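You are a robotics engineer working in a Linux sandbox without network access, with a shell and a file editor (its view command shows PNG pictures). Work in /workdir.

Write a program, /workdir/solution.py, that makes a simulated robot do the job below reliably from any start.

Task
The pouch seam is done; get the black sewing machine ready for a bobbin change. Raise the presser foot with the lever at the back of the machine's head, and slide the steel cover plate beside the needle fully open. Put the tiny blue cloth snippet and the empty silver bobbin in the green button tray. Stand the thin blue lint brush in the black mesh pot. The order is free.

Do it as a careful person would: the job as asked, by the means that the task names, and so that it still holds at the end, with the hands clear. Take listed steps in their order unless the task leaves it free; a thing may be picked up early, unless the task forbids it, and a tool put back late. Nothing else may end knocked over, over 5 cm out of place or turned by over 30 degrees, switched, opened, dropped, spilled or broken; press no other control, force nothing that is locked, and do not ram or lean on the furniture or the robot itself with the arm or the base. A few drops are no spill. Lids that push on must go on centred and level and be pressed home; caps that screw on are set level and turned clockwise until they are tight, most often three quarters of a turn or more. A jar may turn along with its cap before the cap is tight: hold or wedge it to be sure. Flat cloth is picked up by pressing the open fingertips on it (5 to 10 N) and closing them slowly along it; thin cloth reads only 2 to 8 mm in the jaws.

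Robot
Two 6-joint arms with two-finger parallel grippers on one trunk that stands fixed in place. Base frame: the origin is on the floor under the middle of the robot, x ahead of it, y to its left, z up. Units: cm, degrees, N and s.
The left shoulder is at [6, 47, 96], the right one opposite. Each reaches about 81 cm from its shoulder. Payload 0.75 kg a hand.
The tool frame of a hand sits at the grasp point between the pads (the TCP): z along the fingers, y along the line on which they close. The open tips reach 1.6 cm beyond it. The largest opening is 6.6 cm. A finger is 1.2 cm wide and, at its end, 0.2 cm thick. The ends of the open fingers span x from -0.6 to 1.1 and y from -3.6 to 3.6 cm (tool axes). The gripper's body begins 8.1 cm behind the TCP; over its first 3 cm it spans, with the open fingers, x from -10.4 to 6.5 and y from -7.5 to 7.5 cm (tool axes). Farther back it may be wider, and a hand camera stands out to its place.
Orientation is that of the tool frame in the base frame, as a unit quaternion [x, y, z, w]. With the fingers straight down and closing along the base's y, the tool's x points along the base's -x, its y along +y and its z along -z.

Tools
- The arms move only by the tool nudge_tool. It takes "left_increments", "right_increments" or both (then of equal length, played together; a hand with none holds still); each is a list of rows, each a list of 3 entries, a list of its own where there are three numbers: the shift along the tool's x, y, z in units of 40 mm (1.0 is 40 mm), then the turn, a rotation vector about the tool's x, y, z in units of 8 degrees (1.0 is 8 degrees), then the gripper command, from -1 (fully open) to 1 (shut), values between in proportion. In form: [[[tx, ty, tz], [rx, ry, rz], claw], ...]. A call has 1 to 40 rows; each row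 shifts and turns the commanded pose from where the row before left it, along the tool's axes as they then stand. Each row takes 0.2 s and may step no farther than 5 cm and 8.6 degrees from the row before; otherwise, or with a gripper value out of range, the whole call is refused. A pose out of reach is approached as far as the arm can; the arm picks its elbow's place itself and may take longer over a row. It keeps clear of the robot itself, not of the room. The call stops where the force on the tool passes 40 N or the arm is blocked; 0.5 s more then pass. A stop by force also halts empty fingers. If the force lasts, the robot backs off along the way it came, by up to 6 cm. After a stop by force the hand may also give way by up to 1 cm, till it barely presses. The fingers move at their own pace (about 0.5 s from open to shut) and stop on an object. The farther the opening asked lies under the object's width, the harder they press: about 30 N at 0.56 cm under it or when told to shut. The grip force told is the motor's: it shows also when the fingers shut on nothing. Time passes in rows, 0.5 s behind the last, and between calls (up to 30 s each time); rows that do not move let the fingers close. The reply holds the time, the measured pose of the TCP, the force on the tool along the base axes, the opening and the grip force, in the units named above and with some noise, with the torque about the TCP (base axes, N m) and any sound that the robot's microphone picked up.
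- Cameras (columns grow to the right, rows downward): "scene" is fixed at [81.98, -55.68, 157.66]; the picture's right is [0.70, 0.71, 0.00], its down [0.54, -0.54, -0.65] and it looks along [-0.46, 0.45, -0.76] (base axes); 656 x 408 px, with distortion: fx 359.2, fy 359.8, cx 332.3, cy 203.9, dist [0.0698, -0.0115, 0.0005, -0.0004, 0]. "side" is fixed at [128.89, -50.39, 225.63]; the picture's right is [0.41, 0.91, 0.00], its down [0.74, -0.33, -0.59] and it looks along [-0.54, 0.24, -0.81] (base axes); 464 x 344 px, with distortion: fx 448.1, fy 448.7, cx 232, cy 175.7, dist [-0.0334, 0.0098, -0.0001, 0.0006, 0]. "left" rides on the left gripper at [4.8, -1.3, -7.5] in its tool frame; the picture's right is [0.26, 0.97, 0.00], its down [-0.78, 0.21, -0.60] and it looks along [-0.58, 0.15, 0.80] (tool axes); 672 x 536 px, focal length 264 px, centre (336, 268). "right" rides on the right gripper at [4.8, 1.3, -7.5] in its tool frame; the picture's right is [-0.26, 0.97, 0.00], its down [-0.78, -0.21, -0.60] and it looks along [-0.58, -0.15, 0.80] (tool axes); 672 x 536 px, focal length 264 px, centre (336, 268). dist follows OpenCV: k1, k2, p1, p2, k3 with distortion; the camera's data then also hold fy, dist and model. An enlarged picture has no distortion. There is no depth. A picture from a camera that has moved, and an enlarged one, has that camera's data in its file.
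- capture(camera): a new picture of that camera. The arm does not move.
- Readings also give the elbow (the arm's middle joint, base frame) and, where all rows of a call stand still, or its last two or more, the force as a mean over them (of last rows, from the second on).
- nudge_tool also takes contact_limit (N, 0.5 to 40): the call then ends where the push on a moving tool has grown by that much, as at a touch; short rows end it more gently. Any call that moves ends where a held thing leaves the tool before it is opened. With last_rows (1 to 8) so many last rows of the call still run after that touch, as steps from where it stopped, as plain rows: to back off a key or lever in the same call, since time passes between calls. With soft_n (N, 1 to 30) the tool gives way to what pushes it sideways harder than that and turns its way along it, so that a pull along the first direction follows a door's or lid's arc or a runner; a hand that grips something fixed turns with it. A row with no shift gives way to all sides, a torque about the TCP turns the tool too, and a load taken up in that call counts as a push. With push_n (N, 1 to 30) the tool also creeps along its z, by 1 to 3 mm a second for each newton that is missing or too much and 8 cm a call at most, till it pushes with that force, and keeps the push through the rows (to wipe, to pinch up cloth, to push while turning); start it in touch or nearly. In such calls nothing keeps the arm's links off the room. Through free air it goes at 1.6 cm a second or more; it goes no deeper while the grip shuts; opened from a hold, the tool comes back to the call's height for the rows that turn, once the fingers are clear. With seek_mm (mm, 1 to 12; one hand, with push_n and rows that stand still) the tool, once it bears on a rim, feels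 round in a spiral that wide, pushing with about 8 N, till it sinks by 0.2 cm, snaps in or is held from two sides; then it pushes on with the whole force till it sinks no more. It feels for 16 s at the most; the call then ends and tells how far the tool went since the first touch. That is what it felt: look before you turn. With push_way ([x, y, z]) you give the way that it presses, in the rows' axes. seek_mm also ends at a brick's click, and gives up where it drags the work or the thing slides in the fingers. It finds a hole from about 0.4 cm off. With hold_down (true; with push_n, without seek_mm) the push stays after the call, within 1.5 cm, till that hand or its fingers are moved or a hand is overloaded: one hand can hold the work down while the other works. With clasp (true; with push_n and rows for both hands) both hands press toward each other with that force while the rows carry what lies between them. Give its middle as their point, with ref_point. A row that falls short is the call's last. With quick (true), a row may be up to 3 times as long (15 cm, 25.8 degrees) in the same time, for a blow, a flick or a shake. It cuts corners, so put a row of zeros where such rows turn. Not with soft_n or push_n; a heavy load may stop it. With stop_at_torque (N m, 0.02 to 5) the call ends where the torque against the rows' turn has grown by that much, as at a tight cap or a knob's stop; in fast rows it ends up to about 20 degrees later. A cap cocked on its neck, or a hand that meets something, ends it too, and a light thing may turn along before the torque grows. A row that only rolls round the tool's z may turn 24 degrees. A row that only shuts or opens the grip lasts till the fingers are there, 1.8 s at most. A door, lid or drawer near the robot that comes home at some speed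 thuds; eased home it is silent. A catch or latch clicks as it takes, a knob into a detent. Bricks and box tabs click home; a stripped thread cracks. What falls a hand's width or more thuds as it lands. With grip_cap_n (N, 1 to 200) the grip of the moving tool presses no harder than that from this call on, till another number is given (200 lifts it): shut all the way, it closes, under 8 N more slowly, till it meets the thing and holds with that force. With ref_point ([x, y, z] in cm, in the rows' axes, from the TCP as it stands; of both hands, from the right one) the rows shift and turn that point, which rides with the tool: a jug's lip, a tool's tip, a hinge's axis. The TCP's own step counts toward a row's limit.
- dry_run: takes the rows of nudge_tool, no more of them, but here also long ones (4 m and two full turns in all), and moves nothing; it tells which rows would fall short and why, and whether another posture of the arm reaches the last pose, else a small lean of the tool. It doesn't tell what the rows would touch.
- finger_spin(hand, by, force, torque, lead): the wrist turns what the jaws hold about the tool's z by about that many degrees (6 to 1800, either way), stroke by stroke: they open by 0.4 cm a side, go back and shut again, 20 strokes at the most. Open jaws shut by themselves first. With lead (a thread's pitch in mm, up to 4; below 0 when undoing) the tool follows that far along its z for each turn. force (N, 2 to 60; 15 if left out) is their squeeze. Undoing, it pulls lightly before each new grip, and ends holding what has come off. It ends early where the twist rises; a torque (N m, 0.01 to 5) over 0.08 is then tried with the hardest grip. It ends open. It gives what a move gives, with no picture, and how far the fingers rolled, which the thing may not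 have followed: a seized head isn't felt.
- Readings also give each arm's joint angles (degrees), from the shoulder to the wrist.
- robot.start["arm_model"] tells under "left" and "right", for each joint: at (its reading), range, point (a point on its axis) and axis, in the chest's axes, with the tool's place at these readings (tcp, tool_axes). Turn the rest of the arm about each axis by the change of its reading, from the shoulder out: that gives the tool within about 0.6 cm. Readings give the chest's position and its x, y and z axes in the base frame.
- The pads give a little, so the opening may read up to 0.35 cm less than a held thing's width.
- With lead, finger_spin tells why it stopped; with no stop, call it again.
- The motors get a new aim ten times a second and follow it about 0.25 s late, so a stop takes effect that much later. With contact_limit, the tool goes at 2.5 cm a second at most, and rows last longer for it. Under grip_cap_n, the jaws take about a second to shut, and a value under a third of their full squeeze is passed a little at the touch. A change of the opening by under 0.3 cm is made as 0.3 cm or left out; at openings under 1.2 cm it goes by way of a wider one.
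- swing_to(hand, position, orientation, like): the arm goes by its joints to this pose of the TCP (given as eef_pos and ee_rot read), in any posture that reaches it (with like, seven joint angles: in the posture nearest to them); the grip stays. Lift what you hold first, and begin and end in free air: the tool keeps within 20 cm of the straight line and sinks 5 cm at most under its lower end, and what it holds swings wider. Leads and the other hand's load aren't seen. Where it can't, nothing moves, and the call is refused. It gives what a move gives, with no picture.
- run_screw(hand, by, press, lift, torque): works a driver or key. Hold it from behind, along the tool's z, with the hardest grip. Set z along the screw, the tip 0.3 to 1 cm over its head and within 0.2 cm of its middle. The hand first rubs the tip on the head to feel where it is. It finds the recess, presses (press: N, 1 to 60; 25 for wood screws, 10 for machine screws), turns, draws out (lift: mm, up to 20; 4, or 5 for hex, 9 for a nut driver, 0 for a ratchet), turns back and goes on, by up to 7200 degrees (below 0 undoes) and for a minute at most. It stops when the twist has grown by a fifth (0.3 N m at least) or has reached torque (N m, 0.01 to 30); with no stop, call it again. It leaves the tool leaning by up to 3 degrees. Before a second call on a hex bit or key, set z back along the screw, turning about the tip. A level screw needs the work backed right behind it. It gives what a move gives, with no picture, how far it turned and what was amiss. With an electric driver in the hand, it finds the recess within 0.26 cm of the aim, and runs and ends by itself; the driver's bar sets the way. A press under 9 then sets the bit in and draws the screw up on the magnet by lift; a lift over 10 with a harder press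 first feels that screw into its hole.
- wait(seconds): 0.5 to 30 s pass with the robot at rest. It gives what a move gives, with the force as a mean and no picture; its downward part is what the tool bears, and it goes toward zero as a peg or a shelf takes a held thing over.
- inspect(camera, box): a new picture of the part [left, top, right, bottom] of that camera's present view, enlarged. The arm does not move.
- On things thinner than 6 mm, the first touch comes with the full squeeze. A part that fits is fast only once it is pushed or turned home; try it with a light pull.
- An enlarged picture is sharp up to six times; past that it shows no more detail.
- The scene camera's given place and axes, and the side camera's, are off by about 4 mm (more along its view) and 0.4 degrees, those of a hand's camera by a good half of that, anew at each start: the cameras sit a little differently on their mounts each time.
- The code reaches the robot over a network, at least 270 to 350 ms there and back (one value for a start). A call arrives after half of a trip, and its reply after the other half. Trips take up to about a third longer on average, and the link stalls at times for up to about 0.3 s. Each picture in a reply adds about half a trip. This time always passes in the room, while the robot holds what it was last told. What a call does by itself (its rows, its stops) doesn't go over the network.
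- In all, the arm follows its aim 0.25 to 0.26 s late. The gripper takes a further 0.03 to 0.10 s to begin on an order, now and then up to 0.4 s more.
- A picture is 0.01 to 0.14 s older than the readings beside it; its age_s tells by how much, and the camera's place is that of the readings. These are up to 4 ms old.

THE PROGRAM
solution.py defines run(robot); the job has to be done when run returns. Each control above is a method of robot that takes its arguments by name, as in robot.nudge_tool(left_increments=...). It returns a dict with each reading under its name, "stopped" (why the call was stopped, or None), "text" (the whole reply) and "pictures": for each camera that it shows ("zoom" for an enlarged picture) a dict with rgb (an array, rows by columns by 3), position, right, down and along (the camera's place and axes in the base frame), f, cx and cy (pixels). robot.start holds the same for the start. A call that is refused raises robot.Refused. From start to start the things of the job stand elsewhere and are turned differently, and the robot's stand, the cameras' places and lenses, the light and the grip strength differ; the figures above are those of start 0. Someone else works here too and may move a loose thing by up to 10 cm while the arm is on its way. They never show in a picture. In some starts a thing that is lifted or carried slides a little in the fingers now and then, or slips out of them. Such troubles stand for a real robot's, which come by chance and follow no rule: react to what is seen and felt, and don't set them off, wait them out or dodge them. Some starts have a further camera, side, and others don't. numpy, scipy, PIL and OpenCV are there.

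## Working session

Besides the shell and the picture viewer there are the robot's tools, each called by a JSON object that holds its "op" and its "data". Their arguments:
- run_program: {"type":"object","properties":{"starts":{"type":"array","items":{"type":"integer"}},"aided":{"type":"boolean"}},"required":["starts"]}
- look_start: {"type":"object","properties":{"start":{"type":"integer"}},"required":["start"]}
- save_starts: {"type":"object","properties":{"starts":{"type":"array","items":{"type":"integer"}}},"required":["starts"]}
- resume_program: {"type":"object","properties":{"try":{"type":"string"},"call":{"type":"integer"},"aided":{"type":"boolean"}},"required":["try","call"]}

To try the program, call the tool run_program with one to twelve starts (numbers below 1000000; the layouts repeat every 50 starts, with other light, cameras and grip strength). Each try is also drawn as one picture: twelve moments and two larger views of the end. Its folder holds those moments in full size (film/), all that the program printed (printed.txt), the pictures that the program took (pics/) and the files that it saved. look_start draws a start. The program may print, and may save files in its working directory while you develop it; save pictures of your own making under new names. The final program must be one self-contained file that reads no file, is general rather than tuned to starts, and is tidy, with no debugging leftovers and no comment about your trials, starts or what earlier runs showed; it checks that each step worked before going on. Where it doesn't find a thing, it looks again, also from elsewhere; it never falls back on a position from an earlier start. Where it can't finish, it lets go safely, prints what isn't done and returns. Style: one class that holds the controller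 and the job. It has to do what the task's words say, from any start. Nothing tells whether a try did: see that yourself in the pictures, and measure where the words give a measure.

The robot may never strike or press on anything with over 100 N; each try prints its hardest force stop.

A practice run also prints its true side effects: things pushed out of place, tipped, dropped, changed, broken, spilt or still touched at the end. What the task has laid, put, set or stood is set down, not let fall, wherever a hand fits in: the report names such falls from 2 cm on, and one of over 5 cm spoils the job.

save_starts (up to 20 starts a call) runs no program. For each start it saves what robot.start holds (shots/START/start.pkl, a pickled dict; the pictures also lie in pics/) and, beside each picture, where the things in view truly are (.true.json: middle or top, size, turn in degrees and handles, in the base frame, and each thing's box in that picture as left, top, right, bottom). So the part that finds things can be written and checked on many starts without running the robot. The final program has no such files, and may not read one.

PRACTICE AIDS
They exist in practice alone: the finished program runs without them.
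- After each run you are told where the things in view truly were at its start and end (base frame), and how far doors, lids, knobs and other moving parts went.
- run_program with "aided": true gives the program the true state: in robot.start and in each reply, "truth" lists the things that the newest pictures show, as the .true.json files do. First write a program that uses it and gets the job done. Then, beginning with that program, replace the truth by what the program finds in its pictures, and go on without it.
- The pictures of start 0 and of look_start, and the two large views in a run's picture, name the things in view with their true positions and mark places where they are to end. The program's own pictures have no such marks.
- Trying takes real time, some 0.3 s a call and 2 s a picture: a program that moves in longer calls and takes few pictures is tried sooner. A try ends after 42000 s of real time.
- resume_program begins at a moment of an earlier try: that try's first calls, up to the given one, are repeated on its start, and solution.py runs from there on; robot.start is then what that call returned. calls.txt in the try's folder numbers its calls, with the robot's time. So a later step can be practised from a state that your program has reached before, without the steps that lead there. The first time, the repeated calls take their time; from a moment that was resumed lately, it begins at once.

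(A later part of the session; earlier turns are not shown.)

```bash
cd /workdir && cat runs/058_start532/printed.txt; ls runs/058_start532; ls runs/058_start532/pics | wc -l; cut -c1-170 runs/058_start532/calls.txt | head -330
```

```text
Not done: put the snippet in the tray
calls.txt
film
film.png
pics
printed.txt
solution.py
632
1 6.8 s nudge_tool
2 10.9 s nudge_tool
3 11.3 s inspect
4 12.0 s inspect
5 12.7 s inspect
6 13.3 s inspect
7 14.0 s inspect
8 14.7 s inspect
9 15.3 s inspect
10 15.9 s inspect
11 16.6 s inspect
12 22.3 s nudge_tool
13 24.4 s nudge_tool
14 24.9 s capture
15 32.3 s nudge_tool
16 32.7 s capture
17 38.0 s nudge_tool
18 38.4 s capture
19 43.9 s nudge_tool
20 44.3 s capture
21 48.5 s nudge_tool
22 48.9 s capture
23 53.9 s nudge_tool
24 54.3 s capture
25 60.4 s nudge_tool
26 60.7 s capture
27 68.5 s nudge_tool
28 71.2 s nudge_tool
29 72.8 s nudge_tool
30 73.2 s capture
31 78.6 s nudge_tool
32 79.0 s capture
33 87.0 s nudge_tool
34 87.4 s capture
35 92.8 s nudge_tool
36 93.2 s capture
37 99.6 s nudge_tool
38 100.0 s capture
39 109.7 s nudge_tool
40 110.1 s capture
41 116.1 s nudge_tool
42 116.5 s capture
43 122.2 s nudge_tool
44 133.8 s nudge_tool
45 136.8 s nudge_tool
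46 139.2 s nudge_tool
47 141.0 s nudge_tool
48 142.4 s nudge_tool
49 144.1 s nudge_tool
50 145.8 s nudge_tool
51 147.5 s nudge_tool
52 149.2 s nudge_tool
53 150.9 s nudge_tool
54 152.7 s nudge_tool
55 154.0 s nudge_tool
56 155.2 s nudge_tool
57 156.6 s nudge_tool
58 157.9 s nudge_tool
59 159.2 s nudge_tool
60 160.6 s nudge_tool
61 161.8 s nudge_tool
62 163.7 s nudge_tool
63 164.8 s nudge_tool
64 166.2 s nudge_tool
65 167.5 s nudge_tool
66 169.2 s nudge_tool
67 170.7 s nudge_tool
68 177.6 s nudge_tool
69 182.1 s nudge_tool
70 183.4 s nudge_tool
71 185.3 s nudge_tool
72 186.4 s nudge_tool
73 187.5 s nudge_tool
74 189.7 s nudge_tool
75 191.2 s nudge_tool
76 192.5 s nudge_tool
77 194.0 s nudge_tool
78 197.3 s nudge_tool
79 198.8 s nudge_tool
80 200.2 s nudge_tool
81 205.5 s nudge_tool
82 205.8 s capture
83 212.0 s nudge_tool
84 217.2 s nudge_tool
85 219.9 s nudge_tool
86 221.0 s nudge_tool
87 222.8 s nudge_tool
88 223.9 s nudge_tool
89 224.9 s nudge_tool
90 227.1 s nudge_tool
91 228.6 s nudge_tool
92 229.9 s nudge_tool
93 231.1 s nudge_tool
94 232.5 s nudge_tool
95 233.8 s nudge_tool
96 237.0 s nudge_tool
97 238.6 s nudge_tool
98 240.0 s nudge_tool
99 245.3 s nudge_tool
100 245.7 s capture
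101 252.0 s nudge_tool
102 257.5 s nudge_tool
103 264.2 s nudge_tool
104 265.5 s nudge_tool
105 266.6 s nudge_tool
106 267.0 s capture
107 271.6 s nudge_tool
108 272.6 s nudge_tool
109 273.1 s capture
110 280.4 s nudge_tool
111 283.1 s nudge_tool
112 283.5 s inspect
113 284.2 s inspect
114 284.8 s inspect
115 285.4 s inspect
116 286.2 s inspect
117 286.8 s inspect
118 287.4 s inspect
119 288.1 s inspect
120 288.8 s inspect
121 296.4 s nudge_tool
122 297.5 s nudge_tool
123 298.6 s nudge_tool
124 299.0 s capture
125 304.3 s nudge_tool
126 305.4 s nudge_tool
127 305.8 s inspect
128 307.1 s capture
129 310.3 s nudge_tool
130 310.6 s capture
131 315.1 s nudge_tool
132 315.5 s capture
133 322.8 s nudge_tool
134 325.6 s nudge_tool
135 326.0 s inspect
136 326.6 s inspect
137 327.3 s inspect
138 328.0 s inspect
139 328.6 s inspect
140 329.2 s inspect
141 329.9 s inspect
142 330.6 s inspect
143 331.2 s inspect
144 338.8 s nudge_tool
145 339.9 s nudge_tool
146 341.1 s nudge_tool
147 341.5 s capture
148 346.8 s nudge_tool
149 347.9 s nudge_tool
150 348.3 s inspect
151 349.5 s capture
152 352.7 s nudge_tool
153 353.8 s nudge_tool
154 354.3 s capture
155 358.9 s nudge_tool
156 360.0 s nudge_tool
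157 360.4 s capture
158 367.9 s nudge_tool
159 370.6 s nudge_tool
160 371.0 s inspect
161 371.6 s inspect
162 372.2 s inspect
163 372.9 s inspect
164 373.5 s inspect
165 374.1 s inspect
166 374.7 s inspect
167 375.3 s inspect
168 375.9 s inspect
169 383.4 s nudge_tool
170 384.5 s nudge_tool
171 385.6 s nudge_tool
172 386.0 s capture
173 391.1 s nudge_tool
174 392.2 s nudge_tool
175 392.7 s inspect
176 393.9 s capture
177 396.8 s nudge_tool
178 397.3 s capture
179 401.4 s nudge_tool
180 401.9 s capture
181 409.0 s nudge_tool
182 411.7 s nudge_tool
183 412.1 s inspect
184 412.8 s inspect
185 413.5 s inspect
186 414.1 s inspect
187 414.7 s inspect
188 415.3 s inspect
189 416.0 s inspect
190 416.6 s inspect
191 417.2 s inspect
192 424.5 s nudge_tool
193 425.6 s nudge_tool
194 426.7 s nudge_tool
195 427.1 s capture
196 432.5 s nudge_tool
197 433.6 s nudge_tool
198 434.0 s inspect
199 435.2 s capture
200 438.1 s nudge_tool
201 439.3 s nudge_tool
202 439.7 s capture
203 443.5 s nudge_tool
204 444.9 s nudge_tool
205 445.2 s capture
206 452.2 s nudge_tool
207 454.9 s nudge_tool
208 455.4 s inspect
209 456.2 s inspect
210 456.8 s inspect
211 457.4 s inspect
212 458.0 s inspect
213 458.7 s inspect
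214 459.4 s inspect
215 460.0 s inspect
216 460.6 s inspect
217 468.1 s nudge_tool
218 469.1 s nudge_tool
219 470.5 s nudge_tool
220 470.9 s capture
221 476.3 s nudge_tool
222 477.4 s nudge_tool
223 477.9 s inspect
224 479.1 s capture
225 482.2 s nudge_tool
226 483.3 s nudge_tool
227 483.7 s capture
228 488.6 s nudge_tool
229 489.7 s nudge_tool
230 490.1 s capture
231 497.4 s nudge_tool
232 500.1 s nudge_tool
233 500.5 s inspect
234 501.3 s inspect
235 501.9 s inspect
236 502.5 s inspect
237 503.2 s inspect
238 503.9 s inspect
239 504.6 s inspect
240 505.2 s inspect
241 505.8 s inspect
242 513.3 s nudge_tool
243 514.4 s nudge_tool
244 515.6 s nudge_tool
245 516.0 s capture
246 521.7 s nudge_tool
247 522.8 s nudge_tool
248 523.2 s inspect
249 524.5 s capture
250 527.5 s nudge_tool
251 527.9 s capture
252 532.3 s nudge_tool
253 532.7 s capture
254 540.5 s nudge_tool
255 543.4 s nudge_tool
256 543.7 s inspect
257 544.4 s inspect
258 545.1 s inspect
259 545.7 s inspect
260 546.3 s inspect
261 547.0 s inspect
262 547.8 s inspect
263 548.3 s inspect
264 548.9 s inspect
265 556.2 s nudge_tool
266 557.4 s nudge_tool
267 558.4 s nudge_tool
268 558.9 s capture
269 564.5 s nudge_tool
270 565.6 s nudge_tool
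271 566.0 s inspect
272 567.3 s capture
273 570.0 s nudge_tool
274 573.9 s nudge_tool
275 575.2 s nudge_tool
276 576.4 s nudge_tool
277 578.1 s nudge_tool
278 580.3 s nudge_tool
279 580.7 s capture
280 585.9 s nudge_tool
281 586.3 s capture
282 594.1 s nudge_tool
283 596.8 s nudge_tool
284 597.2 s inspect
285 597.9 s inspect
286 598.5 s inspect
287 599.2 s inspect
288 599.8 s inspect
289 600.4 s inspect
290 601.0 s inspect
291 601.7 s inspect
292 602.3 s inspect
293 609.7 s nudge_tool
294 610.8 s nudge_tool
295 612.0 s nudge_tool
296 612.4 s capture
297 619.4 s nudge_tool
298 619.8 s inspect
299 620.8 s capture
300 623.4 s nudge_tool
301 623.8 s inspect
302 625.2 s capture
303 627.6 s nudge_tool
304 628.9 s nudge_tool
305 630.0 s nudge_tool
306 631.1 s nudge_tool
307 633.0 s nudge_tool
308 633.5 s capture
309 637.8 s nudge_tool
310 639.7 s nudge_tool
311 641.3 s nudge_tool
312 643.1 s nudge_tool
313 649.3 s nudge_tool
314 649.7 s inspect
315 650.9 s capture
316 653.5 s nudge_tool
317 654.0 s inspect
318 654.9 s capture
319 656.9 s nudge_tool
320 658.4 s nudge_tool
321 662.4 s nudge_tool
322 664.1 s nudge_tool
323 665.8 s nudge_tool
324 666.9 s nudge_tool
325 669.1 s nudge_tool
326 669.5 s capture
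327 673.9 s nudge_tool
328 674.3 s capture
329 682.6 s nudge_tool
330 683.0 s inspect
```

View /workdir/runs/058_start532/film.png

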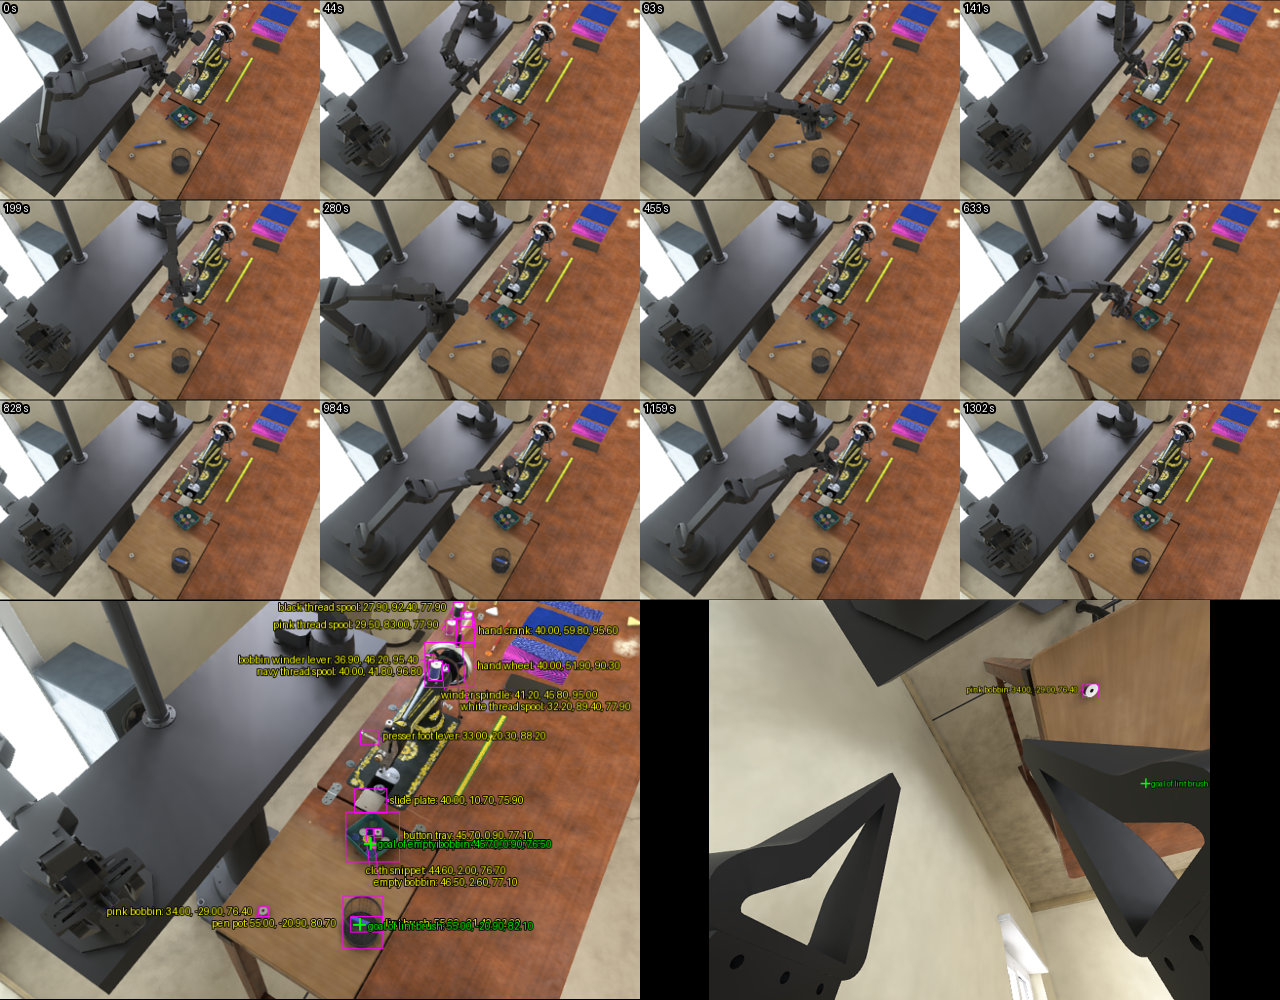

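```bash
cd /workdir && sed -n 1,560p solution.py
```

```text
"""Gets the sewing machine ready for a bobbin change and tidies the table leaf beside it."""

import itertools
import math
from functools import partial
from types import SimpleNamespace

import cv2
import numpy as np
from scipy.optimize import least_squares
from scipy.spatial.transform import Rotation

STEPS = {"foot": "raise the presser foot", "plate": "slide the cover plate open",
         "snippet": "put the snippet in the tray", "bobbin": "put the empty bobbin in the tray",
         "brush": "stand the lint brush in the pot"}

# Lengths are in cm, angles in degrees.
TOP = 75.8
WORK_AREA = np.array([[22.0, -48.0], [76.0, 46.0]])
FULL_OPENING = 6.6

# The things of the job.
TRAY_SIDE, TRAY_HEIGHT, BUTTON_TOP = 10.0, 2.6, TOP + 0.8
POT_RADIUS, POT_HEIGHT, POT_FLOOR = 4.0, 9.8, TOP + 0.4
BOBBIN_RADIUS, BOBBIN_HEIGHT = 1.0, 1.2
BRUSH_LENGTH, HANDLE_LENGTH, BRUSH_HEIGHT = 15.0, 11.3, 0.8

# The machine, from the middle of its shut cover plate: x across the bed, y toward the hand wheel.
BED_TOP = 76.0
BED_OUTLINE = [(-7.5 - 3.2j, -3.3 - 3.2j), (3.3 - 3.2j, 7.7 - 3.2j), (-8.8 - 2j, -8.8 + 12j), (9.05 - 2j, 9.05 + 20j)]
PLATE_OUTLINE = [(-3 - 3.15j, 3 - 3.15j), (-3.1 - 3j, -3.1 + 3j), (3.1 - 3j, 3.1 + 3j), (-3 + 3.2j, 3 + 3.2j)]
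LEVER_PIVOT, LEVER_PADDLE, LEVER_SWING = np.array([-3.5, 4.7, 87.2]), np.array([-5.7, 4.7, 82.6]), 80.0
PLATE_LENGTH, PLATE_TRAVEL, NEARLY_OPEN = 6.35, 5.2, 4.85
LEAF_MIDDLE, LEAF_HALF = np.array([3.0, -31.0]), np.array([17.8, 22.3])

# For each thing to carry: the jaws' opening to take it, and the widths that they read on it.
OPENING = {"bobbin": 3.4, "snippet": 2.2, "brush": 3.0}
HELD_WIDTH = {"bobbin": (0.9, 2.5), "snippet": (0.03, 1.0), "brush": (0.45, 1.9)}
RETREAT = 7.0

# How far the line of the jaws may slope with both fingertips still under the bobbin's upper flange.
BOBBIN_BANKS = (0, -6, 6, -12, 12, -17, 17)

# The jaws close on the bobbin by these openings, so that a poor grip can't flick it away.
BOBBIN_CLOSING = (2.4, 2.05, 1.7, 1.35)

# A tray whose outline fits less well than this is partly hidden, and its place is unsure.
CLEAR_FIT = 0.26

# How far from the tray a thing has to lie for the fingers to fit, and how far the tray may be shifted for that.
FINGER_ROOM, TRAY_LEEWAY = 1.9, 3.0

# In N. Folded cloth is held lightly, or it jumps away when it is let go.
CLOTH_SQUEEZE, FULL_SQUEEZE = 7, 200

# Upright shapes to keep clear of: middle, half sides, rounding, top, and whether hollow.
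SHAPES = {
    "machine": [((0, 6), (3.5, 3.8), 0, 96.5, False), ((-1.9, 2.4), (1.4, 1.3), 0, 87.6, False),
                ((-6, 4.7), (3, 0.6), 0, 89.3, False), ((0, 24), (5, 16), 0, 100, False)],
    "tray": [((0, 0), (4.1, 4.1), 1.0, TOP + TRAY_HEIGHT, True)],
    "pot": [((0, 0), (0, 0), POT_RADIUS, TOP + POT_HEIGHT, False)],
    "brush": [((0, 0), (BRUSH_LENGTH / 2, 0.7), 0, TOP + BRUSH_HEIGHT, False)],
    "filled pot": [((0, 0), (0, 0), 6.0, POT_FLOOR + BRUSH_LENGTH, False)],
    "snippet": [((0, 0), (1.2, 0), 0.4, TOP + 0.4, False)],
    "bobbin": [((0, 0), (0, 0), BOBBIN_RADIUS, TOP + BOBBIN_HEIGHT, False)],
    "wound bobbin": [((0, 0), (0, 0), BOBBIN_RADIUS, TOP + BOBBIN_HEIGHT, False)],
}

# From shoulder to wrist: up to where an arm moves and feels well, and how far it may stretch if it must.
EASY_SPAN, STRETCHED_SPAN = 58.0, 59.5

# Stances of the hands, high over the table: place, heading and lean.
WAYPOINT = {"left": ([24, 22, 110], -50), "right": ([32, -28, 106], 30)}
PARKED = {"left": ([12, 72, 112], 76), "right": ([24, -50, 110], -10)}
OUTLOOKS = {
    "left": [([32, 8, 106], -50), ([32, 8, 106], 30), ([38, 0, 100], -50, 25), ([30, -2, 98], 0, 40),
             ([36, -2, 97], -10, 10), ([26, 6, 100], 10, 40), ([28, 18, 106], -70, -5)],
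    "right": [([32, -24, 104], 20), ([38, -18, 96], -30), ([38, -18, 96], 115), ([50, -14, 96], 35, 30),
              ([44, -28, 96], 90, 35), ([42, -22, 96], -60, 30), ([36, -10, 104], 55, -10)],
}
SWEEP = [([x, y, 96], heading, 20) for x, y, heading in (
    (34, -32, 0), (46, -36, 10), (50, -22, 30), (34, -16, 20), (34, -6, 60), (48, -8, 45), (44, -20, -50),
    (44, -28, 100))]

# In the tool frame: the middle of the fingers' pads, where they take small things, and the middle and
# half width of their ends.
PAD, PINCH, TIP = (np.array([0.25, 0.0, z]) for z in (0.8, 1.15, 1.6))
TIP_HALF = 0.63

# How far each joint stays behind its command, for its friction.
FRICTION_LAG = np.array([0.13, 1.05, 0.55, 0.1, 0.35, 0.15])

# Expected size of an arm's errors: six joint offsets, three sags, then turn and shift of the
# hand camera on its mount, and of the map against the base.
ERROR_SPREAD = np.array([2, 2, 2, 4, 4, 4] + [0.6] * 3 + [0.25] * 6 + [0.35] * 3 + [0.7] * 3)


class BobbinChange:
    def __init__(self, robot):
        self.robot = robot
        self.reading = robot.start
        self.arms = {hand: self.make_arm(hand) for hand in ("left", "right")}
        self.left, self.right = self.arms["left"], self.arms["right"]
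        self.grid = self.make_grid(WORK_AREA[0] - 4, WORK_AREA[1] + 4, 0.1)
        self.map_detail = self.map_valid = None
        self.things = {}
        self.held = None
        self.missed = []
        self.tray_before = {}
        self.tray_spots = []
        self.tray_shift = np.zeros(3)
        self.plate_open = 0.0
        self.pot_filled = False
        self.longest_span = EASY_SPAN

    # ------------------------------------------------------------ geometry

    @staticmethod
    def pose(place, axes=None):
        matrix = np.eye(4)
        matrix[:3, 3] = place
        if axes is not None:
            matrix[:3, :3] = axes
        return matrix

    @staticmethod
    def turn(axis, degrees):
        i, j = {"x": (1, 2), "y": (2, 0), "z": (0, 1)}[axis]
        c, s = math.cos(math.radians(degrees)), math.sin(math.radians(degrees))
        matrix = np.eye(3)
        matrix[i, i], matrix[i, j], matrix[j, i], matrix[j, j] = c, -s, s, c
        return matrix

    @staticmethod
    def carry(pose, points):
        return np.asarray(points, float) @ pose[:3, :3].T + pose[:3, 3]

    @staticmethod
    def heading(vector):
        return math.degrees(math.atan2(vector[1], vector[0]))

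    def shifted(self, pose, shift):
        return self.pose(pose[:3, 3] + shift, pose[:3, :3])

    def between(self, start, goal, share):
        spin = Rotation.from_matrix(start[:3, :3].T @ goal[:3, :3]).as_rotvec()
        return self.pose(start[:3, 3] + share * (goal - start)[:3, 3],
                         start[:3, :3] @ Rotation.from_rotvec(share * spin).as_matrix())

    @staticmethod
    def gap(start, goal):
        """Distance and angle between two poses."""
        cosine = (np.sum(start[:3, :3] * goal[:3, :3]) - 1) / 2
        return np.linalg.norm((goal - start)[:3, 3]), math.degrees(math.acos(np.clip(cosine, -1, 1)))

    def pointing(self, heading, lean=0.0, roll=0.0):
        """Tool axes: fingers leaning from straight down toward a heading, rolled about their own line."""
        return self.turn("z", heading) @ self.turn("y", 180 - lean) @ self.turn("z", roll)

    # ---------------------------------------------------------- kinematics

    def make_arm(self, hand):
        start = self.robot.start
        model = start["arm_model"][hand]
        point = np.array(model["point"])
        upper = point[3] - point[1]
        tool = self.pose(np.add(start["chest position"], model["tcp"]), np.array(model["tool_axes"]).T)
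        return SimpleNamespace(
            name=hand, side=np.sign(model["axis"][0][2]),
            shoulder=point[1] + start["chest position"],
            upper=np.linalg.norm(upper), fore=np.linalg.norm(point[5] - point[3]),
            palm=np.linalg.norm(model["tcp"] - point[5]),
            crank=math.degrees(math.atan2(math.hypot(*upper[:2]), upper[2])) - model["at"][1],
            limits=np.delete(model["range"], 2, axis=0),
            mount=np.linalg.inv(tool) @ self.stated_pose(start["pictures"][hand]),
            errors=np.zeros(len(ERROR_SPREAD)), fixes=[], lag=FRICTION_LAG.copy(), lead=np.zeros(6),
            excess=np.zeros(6), opening=min(start[hand + "_gripper_width"], FULL_OPENING))

    def links(self, arm, joints):
        """Elbow, wrist and tool pose at these joint angles."""
        waist, shoulder, elbow, twist, pitch, roll = joints
        base = self.turn("z", arm.side * waist)
        bend = arm.shoulder + arm.upper * (base @ self.turn("y", shoulder + arm.crank))[:, 2]
        fore = base @ self.turn("y", shoulder + elbow)
        wrist = bend + arm.fore * fore[:, 2]
        axes = fore @ self.turn("z", arm.side * twist) @ self.turn("y", pitch) @ self.turn("z", arm.side * roll)
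        return bend, wrist, self.pose(wrist + arm.palm * axes[:, 2], axes)

    def joints(self, arm, pose):
        """Joint angles for a tool pose, elbow up and wrist bent forward."""
        way = pose[:3, 3] - arm.palm * pose[:3, 2] - arm.shoulder
        span = min(np.linalg.norm(way), arm.upper + arm.fore - 1e-6)
        inner = [math.degrees(math.acos(min(1.0, (a * a + span * span - b * b) / (2 * a * span))))
                 for a, b in ((arm.upper, arm.fore), (arm.fore, arm.upper))]
        slope = math.degrees(math.atan2(math.hypot(*way[:2]), way[2]))
        waist, shoulder = self.heading(way), slope - inner[0] - arm.crank
        rest = (self.turn("z", waist) @ self.turn("y", slope + inner[1])).T @ pose[:3, :3]
        return np.array([arm.side * waist, shoulder, slope + inner[1] - shoulder,
                         arm.side * self.heading(rest[:2, 2]),
                         math.degrees(math.acos(np.clip(rest[2, 2], -1, 1))),
                         arm.side * self.heading([-rest[2, 0], rest[2, 1]])])

    def joint_errors(self, arm, joints, errors):
        """Offsets of the joints, and their sag under the arm's weight."""
        _, shoulder, elbow, twist, pitch, _ = np.radians(joints)
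        wrist = np.sin(shoulder + elbow) * np.cos(pitch) + np.cos(shoulder + elbow) * np.sin(pitch) * np.cos(twist)
        fore = np.sin(shoulder + elbow) + wrist / 3
        upper = np.sin(shoulder + math.radians(arm.crank)) + fore
        return errors[:6] + [0, errors[6] * upper / 2, errors[7] * fore, 0, errors[8] * wrist, 0]

    def small_pose(self, six):
        return self.pose(six[3:], Rotation.from_rotvec(six[:3], degrees=True).as_matrix())

    def map_offset(self, errors):
        middle = self.pose([*WORK_AREA.mean(axis=0), TOP])
        return middle @ self.small_pose(errors[15:21]) @ np.linalg.inv(middle)

    def true_pose(self, arm, read, errors=None):
        """Where the tool lies on the map when the motors read this pose."""
        errors = arm.errors if errors is None else errors
        joints = self.joints(arm, read)
        return self.map_offset(errors) @ self.links(arm, joints + self.joint_errors(arm, joints, errors))[2]

    def motor_joints(self, arm, pose):
        """Motor angles that bring the tool to this pose on the map."""
        joints = self.joints(arm, np.linalg.inv(self.map_offset(arm.errors)) @ pose)
        return joints - self.joint_errors(arm, joints, arm.errors)

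    def read_pose(self, arm):
        return self.pose(self.reading[arm.name + "_eef_pos"],
                         Rotation.from_quat(self.reading[arm.name + "_ee_rot"]).as_matrix())

    def where(self, arm):
        return self.true_pose(arm, self.read_pose(arm))

    def width(self, arm):
        return self.reading[arm.name + "_gripper_width"]

    # -------------------------------------------------------------- motion

    def rows(self, arm, path):
        """Rows that lead the commanded pose through a list of poses, from the first on."""
        rows, claw = [], self.claw(arm.opening)
        for here, goal in zip(path, path[1:]):
            shift = goal[:3, 3] - here[:3, 3]
            spin = Rotation.from_matrix(here[:3, :3].T @ goal[:3, :3]).as_rotvec(degrees=True)
            count = max(1, math.ceil(np.linalg.norm(shift) / 4.8), math.ceil(np.linalg.norm(spin) / 8.3))
            for i in range(count):
                axes = here[:3, :3] @ Rotation.from_rotvec(spin * i / count, degrees=True).as_matrix()
                rows.append([(axes.T @ shift / count / 4).tolist(), (spin / count / 8).tolist(), claw])
        return rows

    @staticmethod
    def claw(opening):
        return float(np.clip(1 - 2 * opening / FULL_OPENING, -1, 1))

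    def send(self, arm, rows, **options):
        """Plays rows; False if the robot stopped them."""
        for first in range(0, len(rows), 40):
            self.reading = self.robot.nudge_tool(**{arm.name + "_increments": rows[first:first + 40]}, **options)
            if self.reading["stopped"]:
                arm.lead[:] = arm.excess[:] = 0
                return False
        return True

    def follow(self, arm, postures, **options):
        """Moves through motor postures, each joint's command running ahead by the lag of its friction."""
        postures = [self.joints(arm, self.read_pose(arm)), *postures]
        leads = [arm.lead]
        for before, after in zip(postures, postures[1:]):
            leads.append(np.clip(leads[-1] + (after - before) / 0.06, -1, 1))
        path = [self.links(arm, posture + lead * arm.lag)[2] for posture, lead in zip(postures, leads)]
        arm.lead = leads[-1]
        if not self.send(arm, self.rows(arm, path), **options):
            return False
        if not options:
            short = postures[-1] - self.joints(arm, self.read_pose(arm))
            arm.excess += short
            learned = arm.lag + 0.08 * (leads[-1] - leads[0]) * np.clip(short + 0.15 * arm.lag * -leads[-1], -1, 1)
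            arm.lag = np.clip(learned, 0.3 * FRICTION_LAG, 1.6 * FRICTION_LAG)
        return True

    def ease_off(self, arm):
        """Takes back what the command has run ahead of a blocked arm, so that it doesn't spring when it comes free."""
        here = self.joints(arm, self.read_pose(arm))
        self.send(arm, self.rows(arm, [self.links(arm, here + share * arm.excess)[2] for share in (1, 0.5, 0)]))
        arm.excess[:] = 0

    def glide(self, arm, *poses, step=1.5, **options):
        """Moves in straight lines through poses on the map, this far in each row."""
        postures, here = [], self.where(arm)
        for goal in poses:
            count = max(1, math.ceil(np.divide(self.gap(here, goal), (step, 7)).max()))
            postures += [self.motor_joints(arm, self.between(here, goal, (i + 1) / count)) for i in range(count)]
            here = goal
        return self.follow(arm, postures, **options)

    def settle(self, arm, pose, within=0.12, step=1.0, tries=5):
        """Moves to a pose, and corrects what friction and sag leave; False if it is stopped or stays far off."""
        for _ in range(tries):
            before = self.distance(arm, pose)
            if before < within:
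                break
            if not self.glide(arm, pose, step=step) or self.distance(arm, pose) > max(0.9 * before, within + 0.9):
                return False
        return self.distance(arm, pose) < within + 0.6

    def distance(self, arm, pose):
        return self.gap(self.where(arm), pose)[0]

    def swing(self, arm, *poses):
        """Moves through poses on the map, evenly in the joints."""
        here, postures = self.joints(arm, self.read_pose(arm)), []
        for goal in (self.motor_joints(arm, pose) for pose in poses):
            way = np.linalg.norm(self.links(arm, goal)[2][:3, 3] - self.links(arm, here)[2][:3, 3])
            count = max(1, math.ceil(np.abs(goal - here).max() / 6), math.ceil(way / 3))
            postures += list(np.linspace(here, goal, count + 1)[1:])
            here = goal
        return self.follow(arm, postures)

    def jaws(self, arm, *openings, **options):
        """Takes the fingers through these openings, a row for each, and gives the width that they end at."""
        arm.opening = openings[-1]
        self.send(arm, [[[0, 0, 0], [0, 0, 0], self.claw(opening)] for opening in openings], **options)
        return self.width(arm)

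    # ------------------------------------------------------------ pictures

    def stated_pose(self, picture):
        left, _, right = np.linalg.svd(np.array([picture["right"], picture["down"], picture["along"]]).T)
        return self.pose(picture["position"], left @ right)

    def camera_pose(self, arm, read, errors=None):
        errors = arm.errors if errors is None else errors
        return self.true_pose(arm, read, errors) @ arm.mount @ self.small_pose(errors[9:15])

    def make_view(self, camera, picture):
        """A picture with its lens and its pose on the map."""
        lens = np.array([[picture["f"], 0, picture["cx"] - 0.5],
                         [0, picture.get("fy", picture["f"]), picture["cy"] - 0.5], [0, 0, 1]])
        view = SimpleNamespace(camera=camera, rgb=np.ascontiguousarray(picture["rgb"], np.uint8), lens=lens,
                               pose=self.stated_pose(picture), read=None)
        if camera in self.arms:
            arm = self.arms[camera]
            view.read = view.pose @ np.linalg.inv(arm.mount)
            view.pose = self.camera_pose(arm, view.read)
        return view

    def shoot(self, camera, box=None):
        if box is None:
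            return self.make_view(camera, self.robot.capture(camera=camera)["pictures"][camera])
        reply = self.robot.inspect(camera=camera, box=[int(round(edge)) for edge in box])
        return self.make_view(camera, reply["pictures"]["zoom"])

    def plain_view(self, camera):
        """The whole field of a camera as it stands now, without a new picture."""
        view = self.make_view(camera, self.robot.start["pictures"][camera])
        if camera in self.arms:
            view.pose = self.camera_pose(self.arms[camera], self.read_pose(self.arms[camera]))
        return view

    def project(self, view, points):
        local = self.carry(np.linalg.inv(view.pose), points) @ view.lens.T
        return local[..., :2] / np.maximum(local[..., 2:], 1e-3)

    def shows(self, view, points):
        pixels = self.project(view, points)
        return bool((pixels > 0).all() and (pixels < view.rgb.shape[1::-1]).all())

    def ground(self, view, pixels, height, pose=None):
        """Where the rays through these pixels meet a level plane."""
        pose = view.pose if pose is None else pose
        rays = np.c_[pixels, np.ones(len(pixels))] @ (pose[:3, :3] @ np.linalg.inv(view.lens)).T
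        return pose[:2, 3] + rays[:, :2] * (height - pose[2, 3]) / np.minimum(rays[:, 2:], -1e-3)

    @staticmethod
    def make_grid(low, high, cell):
        """A level raster: its rows run along x, its columns along y."""
        low = np.array(low, float)
        rows, columns = np.ceil((np.array(high) - low) / cell).astype(int) + 1
        return SimpleNamespace(low=low, cell=cell, shape=(rows, columns),
                               x=low[0] + cell * np.arange(rows)[:, None],
                               y=low[1] + cell * np.arange(columns)[None, :])

    def flatten(self, view, image, grid, height):
        """An image of a view as seen straight from above, true for things at this height."""
        cells = np.array([[0, grid.cell, grid.low[0]], [grid.cell, 0, grid.low[1]], [0, 0, height], [0, 0, 1]])
        warp = view.lens @ (np.linalg.inv(view.pose) @ cells)[:3]
        flat = cv2.warpPerspective(image, warp, grid.shape[::-1], flags=cv2.INTER_LINEAR | cv2.WARP_INVERSE_MAP)
        depth = warp[2, 0] * np.arange(grid.shape[1]) + warp[2, 1] * np.arange(grid.shape[0])[:, None] + warp[2, 2]
        flat[depth < 1] = 0
        return flat

    def covered(self, view, grid, height):
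        inside = np.zeros(view.rgb.shape[:2], np.float32)
        inside[2:-2, 2:-2] = 1
        return self.flatten(view, inside, grid, height) > 0.99

    def mosaic(self, camera, zoom=3.5):
        """One sharp view of the work area, joined from enlargements of a fixed camera."""
        plain = self.plain_view(camera)
        size = np.array(plain.rgb.shape[1::-1])
        area = self.make_grid(*WORK_AREA, 2.0)
        spots = np.stack(np.broadcast_arrays(area.x, area.y, TOP), axis=-1).reshape(-1, 3)
        pixels = self.project(plain, spots)
        pixels = pixels[((pixels > 0) & (pixels < size)).all(axis=1)]
        low, high = np.maximum(pixels.min(axis=0) - 8, 0), np.minimum(pixels.max(axis=0) + 8, size)
        tile = size / zoom
        counts = np.ceil((high - low) / (tile - 10)).astype(int)
        lens = np.array([[zoom, 0, -zoom * low[0]], [0, zoom, -zoom * low[1]], [0, 0, 1]]) @ plain.lens
        canvas = np.zeros((*np.ceil(zoom * (high - low)[::-1]).astype(int), 3), np.uint8)
        for index in np.ndindex(*counts):
            corner = np.minimum(low + (tile - 10) * index, size - tile)
            if not ((pixels > corner + 5) & (pixels < corner + tile - 5)).all(axis=1).any():
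                continue
            part = self.shoot(camera, [*corner, *(corner + tile)])
            warp = lens @ np.linalg.inv(part.lens)
            inside = cv2.warpPerspective(np.full(part.rgb.shape[:2], 255, np.uint8), warp, canvas.shape[1::-1]) == 255
            canvas[inside] = cv2.warpPerspective(part.rgb, warp, canvas.shape[1::-1])[inside]
        return SimpleNamespace(camera=camera, rgb=canvas, lens=lens, pose=plain.pose, read=None)

    # ------------------------------------------------- locating the hands

    @staticmethod
    def logs(rgb, blur=1.0):
        return np.log(cv2.GaussianBlur(rgb.astype(np.float32), (0, 0), blur) + 4).transpose(2, 0, 1)

    def woodiness(self, rgb):
        red, green, blue = self.logs(rgb)
        return (red - blue > 0.25) & (red - green > 0.1) & (red > 3.7)

    def goldness(self, rgb):
        red, green, blue = self.logs(rgb)
        return (green - blue > 0.4) & (red - green < 0.2) & (red - green > -0.1) & (green > 4.3)

    def grain(self, view, grid):
        """The fine pattern of the table's wood and the machine's bed, and where it is valid."""
        rgb = self.flatten(view, cv2.GaussianBlur(view.rgb, (0, 0), 0.6), grid, TOP)
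        valid = cv2.erode(self.woodiness(rgb).astype(np.uint8), np.ones((5, 5)))
        valid |= cv2.dilate(self.goldness(rgb).astype(np.uint8), np.ones((7, 7)))
        valid = (valid > 0) & self.covered(view, grid, TOP)
        if view.read is not None:
            x, y, z = view.pose[:3, 3]
            valid &= np.hypot(grid.x - x, grid.y - y) < 2.0 * (z - TOP) + 4
        weight = valid.astype(np.float32)

        def mean(image, spread):
            return cv2.GaussianBlur(image * weight, (0, 0), spread) / (cv2.GaussianBlur(weight, (0, 0), spread) + 1e-4)

        light = np.log(rgb.mean(axis=2, dtype=np.float32) + 5)
        detail = (mean(light, 1) - mean(light, 6)) * weight
        return detail / np.sqrt(mean(detail * detail, 6) + 0.008 ** 2), valid

    def match_patches(self, view, half, reach, most):
        """Correlation of patches of a hand's view with the map: their pixels, places and surfaces."""
        size = np.array(view.rgb.shape[1::-1])
        rim = self.ground(view, size * np.array([[0, 0], [1, 0], [1, 1], [0, 1]]), TOP)
        span = 2.0 * (view.pose[2, 3] - TOP) + 4
        limits = np.array([np.maximum(rim.min(axis=0), view.pose[:2, 3] - span),
                           np.minimum(rim.max(axis=0), view.pose[:2, 3] + span)])
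        first, last = np.clip(np.rint((limits - self.grid.low) / self.grid.cell), 0, self.grid.shape).astype(int)
        if (last - first).min() < 4 * half:
            return None
        grid = self.make_grid(*(self.grid.low + np.array([first, last - 2]) * self.grid.cell), self.grid.cell)
        detail, valid = self.grain(view, grid)
        window = (2 * half + 1,) * 2
        known = self.map_valid[first[0]:, first[1]:][:grid.shape[0], :grid.shape[1]]
        full = np.minimum(cv2.blur(valid.astype(np.float32), window), cv2.blur(known.astype(np.float32), window))
        full = full[half:-half, half:-half] > 0.45
        stride = max(half // 2, int(math.sqrt(full.sum() / most)))
        cells = np.argwhere(full[::stride, ::stride]) * stride
        if len(cells) < 12:
            return None
        padded, wide = np.pad(self.map_detail, reach), 2 * (half + reach) + 1
        surfaces = [cv2.matchTemplate(padded[first[0] + r:, first[1] + c:][:wide, :wide],
                                      detail[r:r + window[0], c:c + window[0]], cv2.TM_CCORR_NORMED)
                    for r, c in cells]
        places = grid.low + (cells + half) * grid.cell
        return self.project(view, np.c_[places, np.full(len(places), TOP)]), places, np.nan_to_num(surfaces)

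    def align_roughly(self, view, centre, spread):
        """Searches widely for the camera pose at which most patches fit the map."""
        reach = 60
        found = self.match_patches(view, 18, reach, 150)
        if found is None:
            return
        pixels, places, surfaces = found
        surfaces = np.array([cv2.dilate(np.maximum(surface, 0), np.ones((5, 5))) ** 2 for surface in surfaces])
        rays = np.c_[pixels, np.ones(len(pixels))] @ (view.pose[:3, :3] @ np.linalg.inv(view.lens)).T
        random, best = np.random.default_rng(0), np.zeros((1, 6))
        for count, scale in ((20000, 1), (4000, 0.3), (3000, 0.2), (3000, 0.12), (2000, 0.07)):
            tries = best[random.integers(len(best), size=count)] + random.normal(size=(count, 6)) * spread * scale
            turns = Rotation.from_rotvec(tries[:, :3], degrees=True).as_matrix()
            eyes = centre + turns @ (view.pose[:3, 3] - centre) + tries[:, 3:]
            ways = turns @ rays.T
            hits = eyes[:, :2, None] + ways[:, :2] * (TOP - eyes[:, 2, None, None]) / np.minimum(ways[:, 2:], -1e-3)
            cells = np.clip(np.rint((hits - places.T) / self.grid.cell) + reach, 0, 2 * reach).astype(int)
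            votes = surfaces[np.arange(len(places)), cells[:, 0], cells[:, 1]].mean(axis=1)
            best = tries[np.argsort(-votes)[:100]]
        view.pose = self.pose(centre) @ self.small_pose(best[0]) @ self.pose(-centre) @ view.pose

    def align_finely(self, view, centre, reach):
        """Fits the camera pose to the patches' peaks; gives its covariance and the share that agree."""
        found = self.match_patches(view, 16, reach, 300)
        if found is None:
            return None, 0.0
        pairs = []
        for pixel, place, surface in zip(*found):
            i, j = np.unravel_index(surface.argmax(), surface.shape)
            if surface[i, j] < 0.4 or min(i, j) == 0 or max(i, j) == 2 * reach:
                continue
            s = surface[i - 1:i + 2, j - 1:j + 2].astype(float)
            cross = (s[0, 2] + s[2, 0] - s[2, 2] - s[0, 0]) / 4
            curve = np.array([[2 * s[1, 1] - s[2, 1] - s[0, 1], cross], [cross, 2 * s[1, 1] - s[1, 2] - s[1, 0]]])
            sharp, ways = np.linalg.eigh(curve)
            if sharp[0] > 1e-6:
                rest = np.clip(np.linalg.solve(curve, [s[2, 1] - s[0, 1], s[1, 2] - s[1, 0]]) / 2, -1, 1)
                pairs.append((pixel, place + (rest + [i - reach, j - reach]) * self.grid.cell,
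                              (ways * np.sqrt(sharp / (1.05 - s[1, 1]))).T))
        if len(pairs) < 12:
            return None, 0.0
        pixels, places, weights = map(np.array, zip(*pairs))

        def moved(six):
            return self.pose(centre) @ self.small_pose(six) @ self.pose(-centre) @ view.pose

        def misfit(six):
            miss = (self.ground(view, pixels, TOP, moved(six)) - places) / self.grid.cell
            return np.r_[2 * np.einsum("nij,nj->ni", weights, miss).ravel(), six / [10, 10, 10, 3, 3, 3]]

        fit = least_squares(misfit, np.zeros(6), loss="cauchy")
        view.pose = moved(fit.x)
        agree = np.linalg.norm(fit.fun[:-6].reshape(-1, 2), axis=1) < 1.5
        return np.linalg.pinv(fit.jac.T @ fit.jac), agree.sum() / len(found[0])

    def locate(self, view):
        """Finds a hand's view on the map and refits that arm's errors; False if it doesn't match."""
        arm = self.arms[view.camera]
        guess, centre = self.camera_pose(arm, view.read), self.true_pose(arm, view.read)[:3, 3]
        spread = np.array([3.0, 3.0, 3.0, 0.6, 0.6, 0.6]) / (1 + len(arm.fixes) / 2)
        for twist in (0, 6, -6) if len(arm.fixes) < 2 else (0,):
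            view.pose = self.pose(centre, self.turn("z", twist)) @ self.pose(-centre) @ guess
            for _ in range(2 if not arm.fixes else 1 if len(arm.fixes) < 5 else 0):
                self.align_roughly(view, centre, spread)
            for reach in (10, 5, 4):
                covariance, share = self.align_finely(view, centre, reach)
            if share > 0.35:
                noise = 9 * covariance + np.diag([0.12, 0.12, 0.12, 0.06, 0.06, 0.06]) ** 2
                arm.fixes.append((view.read, view.pose, centre, np.linalg.inv(np.linalg.cholesky(noise))))
                self.fit_errors(arm)
                break
        view.pose = self.camera_pose(arm, view.read)
        return share > 0.35

    def fit_errors(self, arm):
        def misfit(errors):
            parts = [errors / ERROR_SPREAD]
            for read, seen, centre, weight in arm.fixes:
                miss = seen @ np.linalg.inv(self.camera_pose(arm, read, errors))
                spin = Rotation.from_matrix(miss[:3, :3]).as_rotvec(degrees=True)
```

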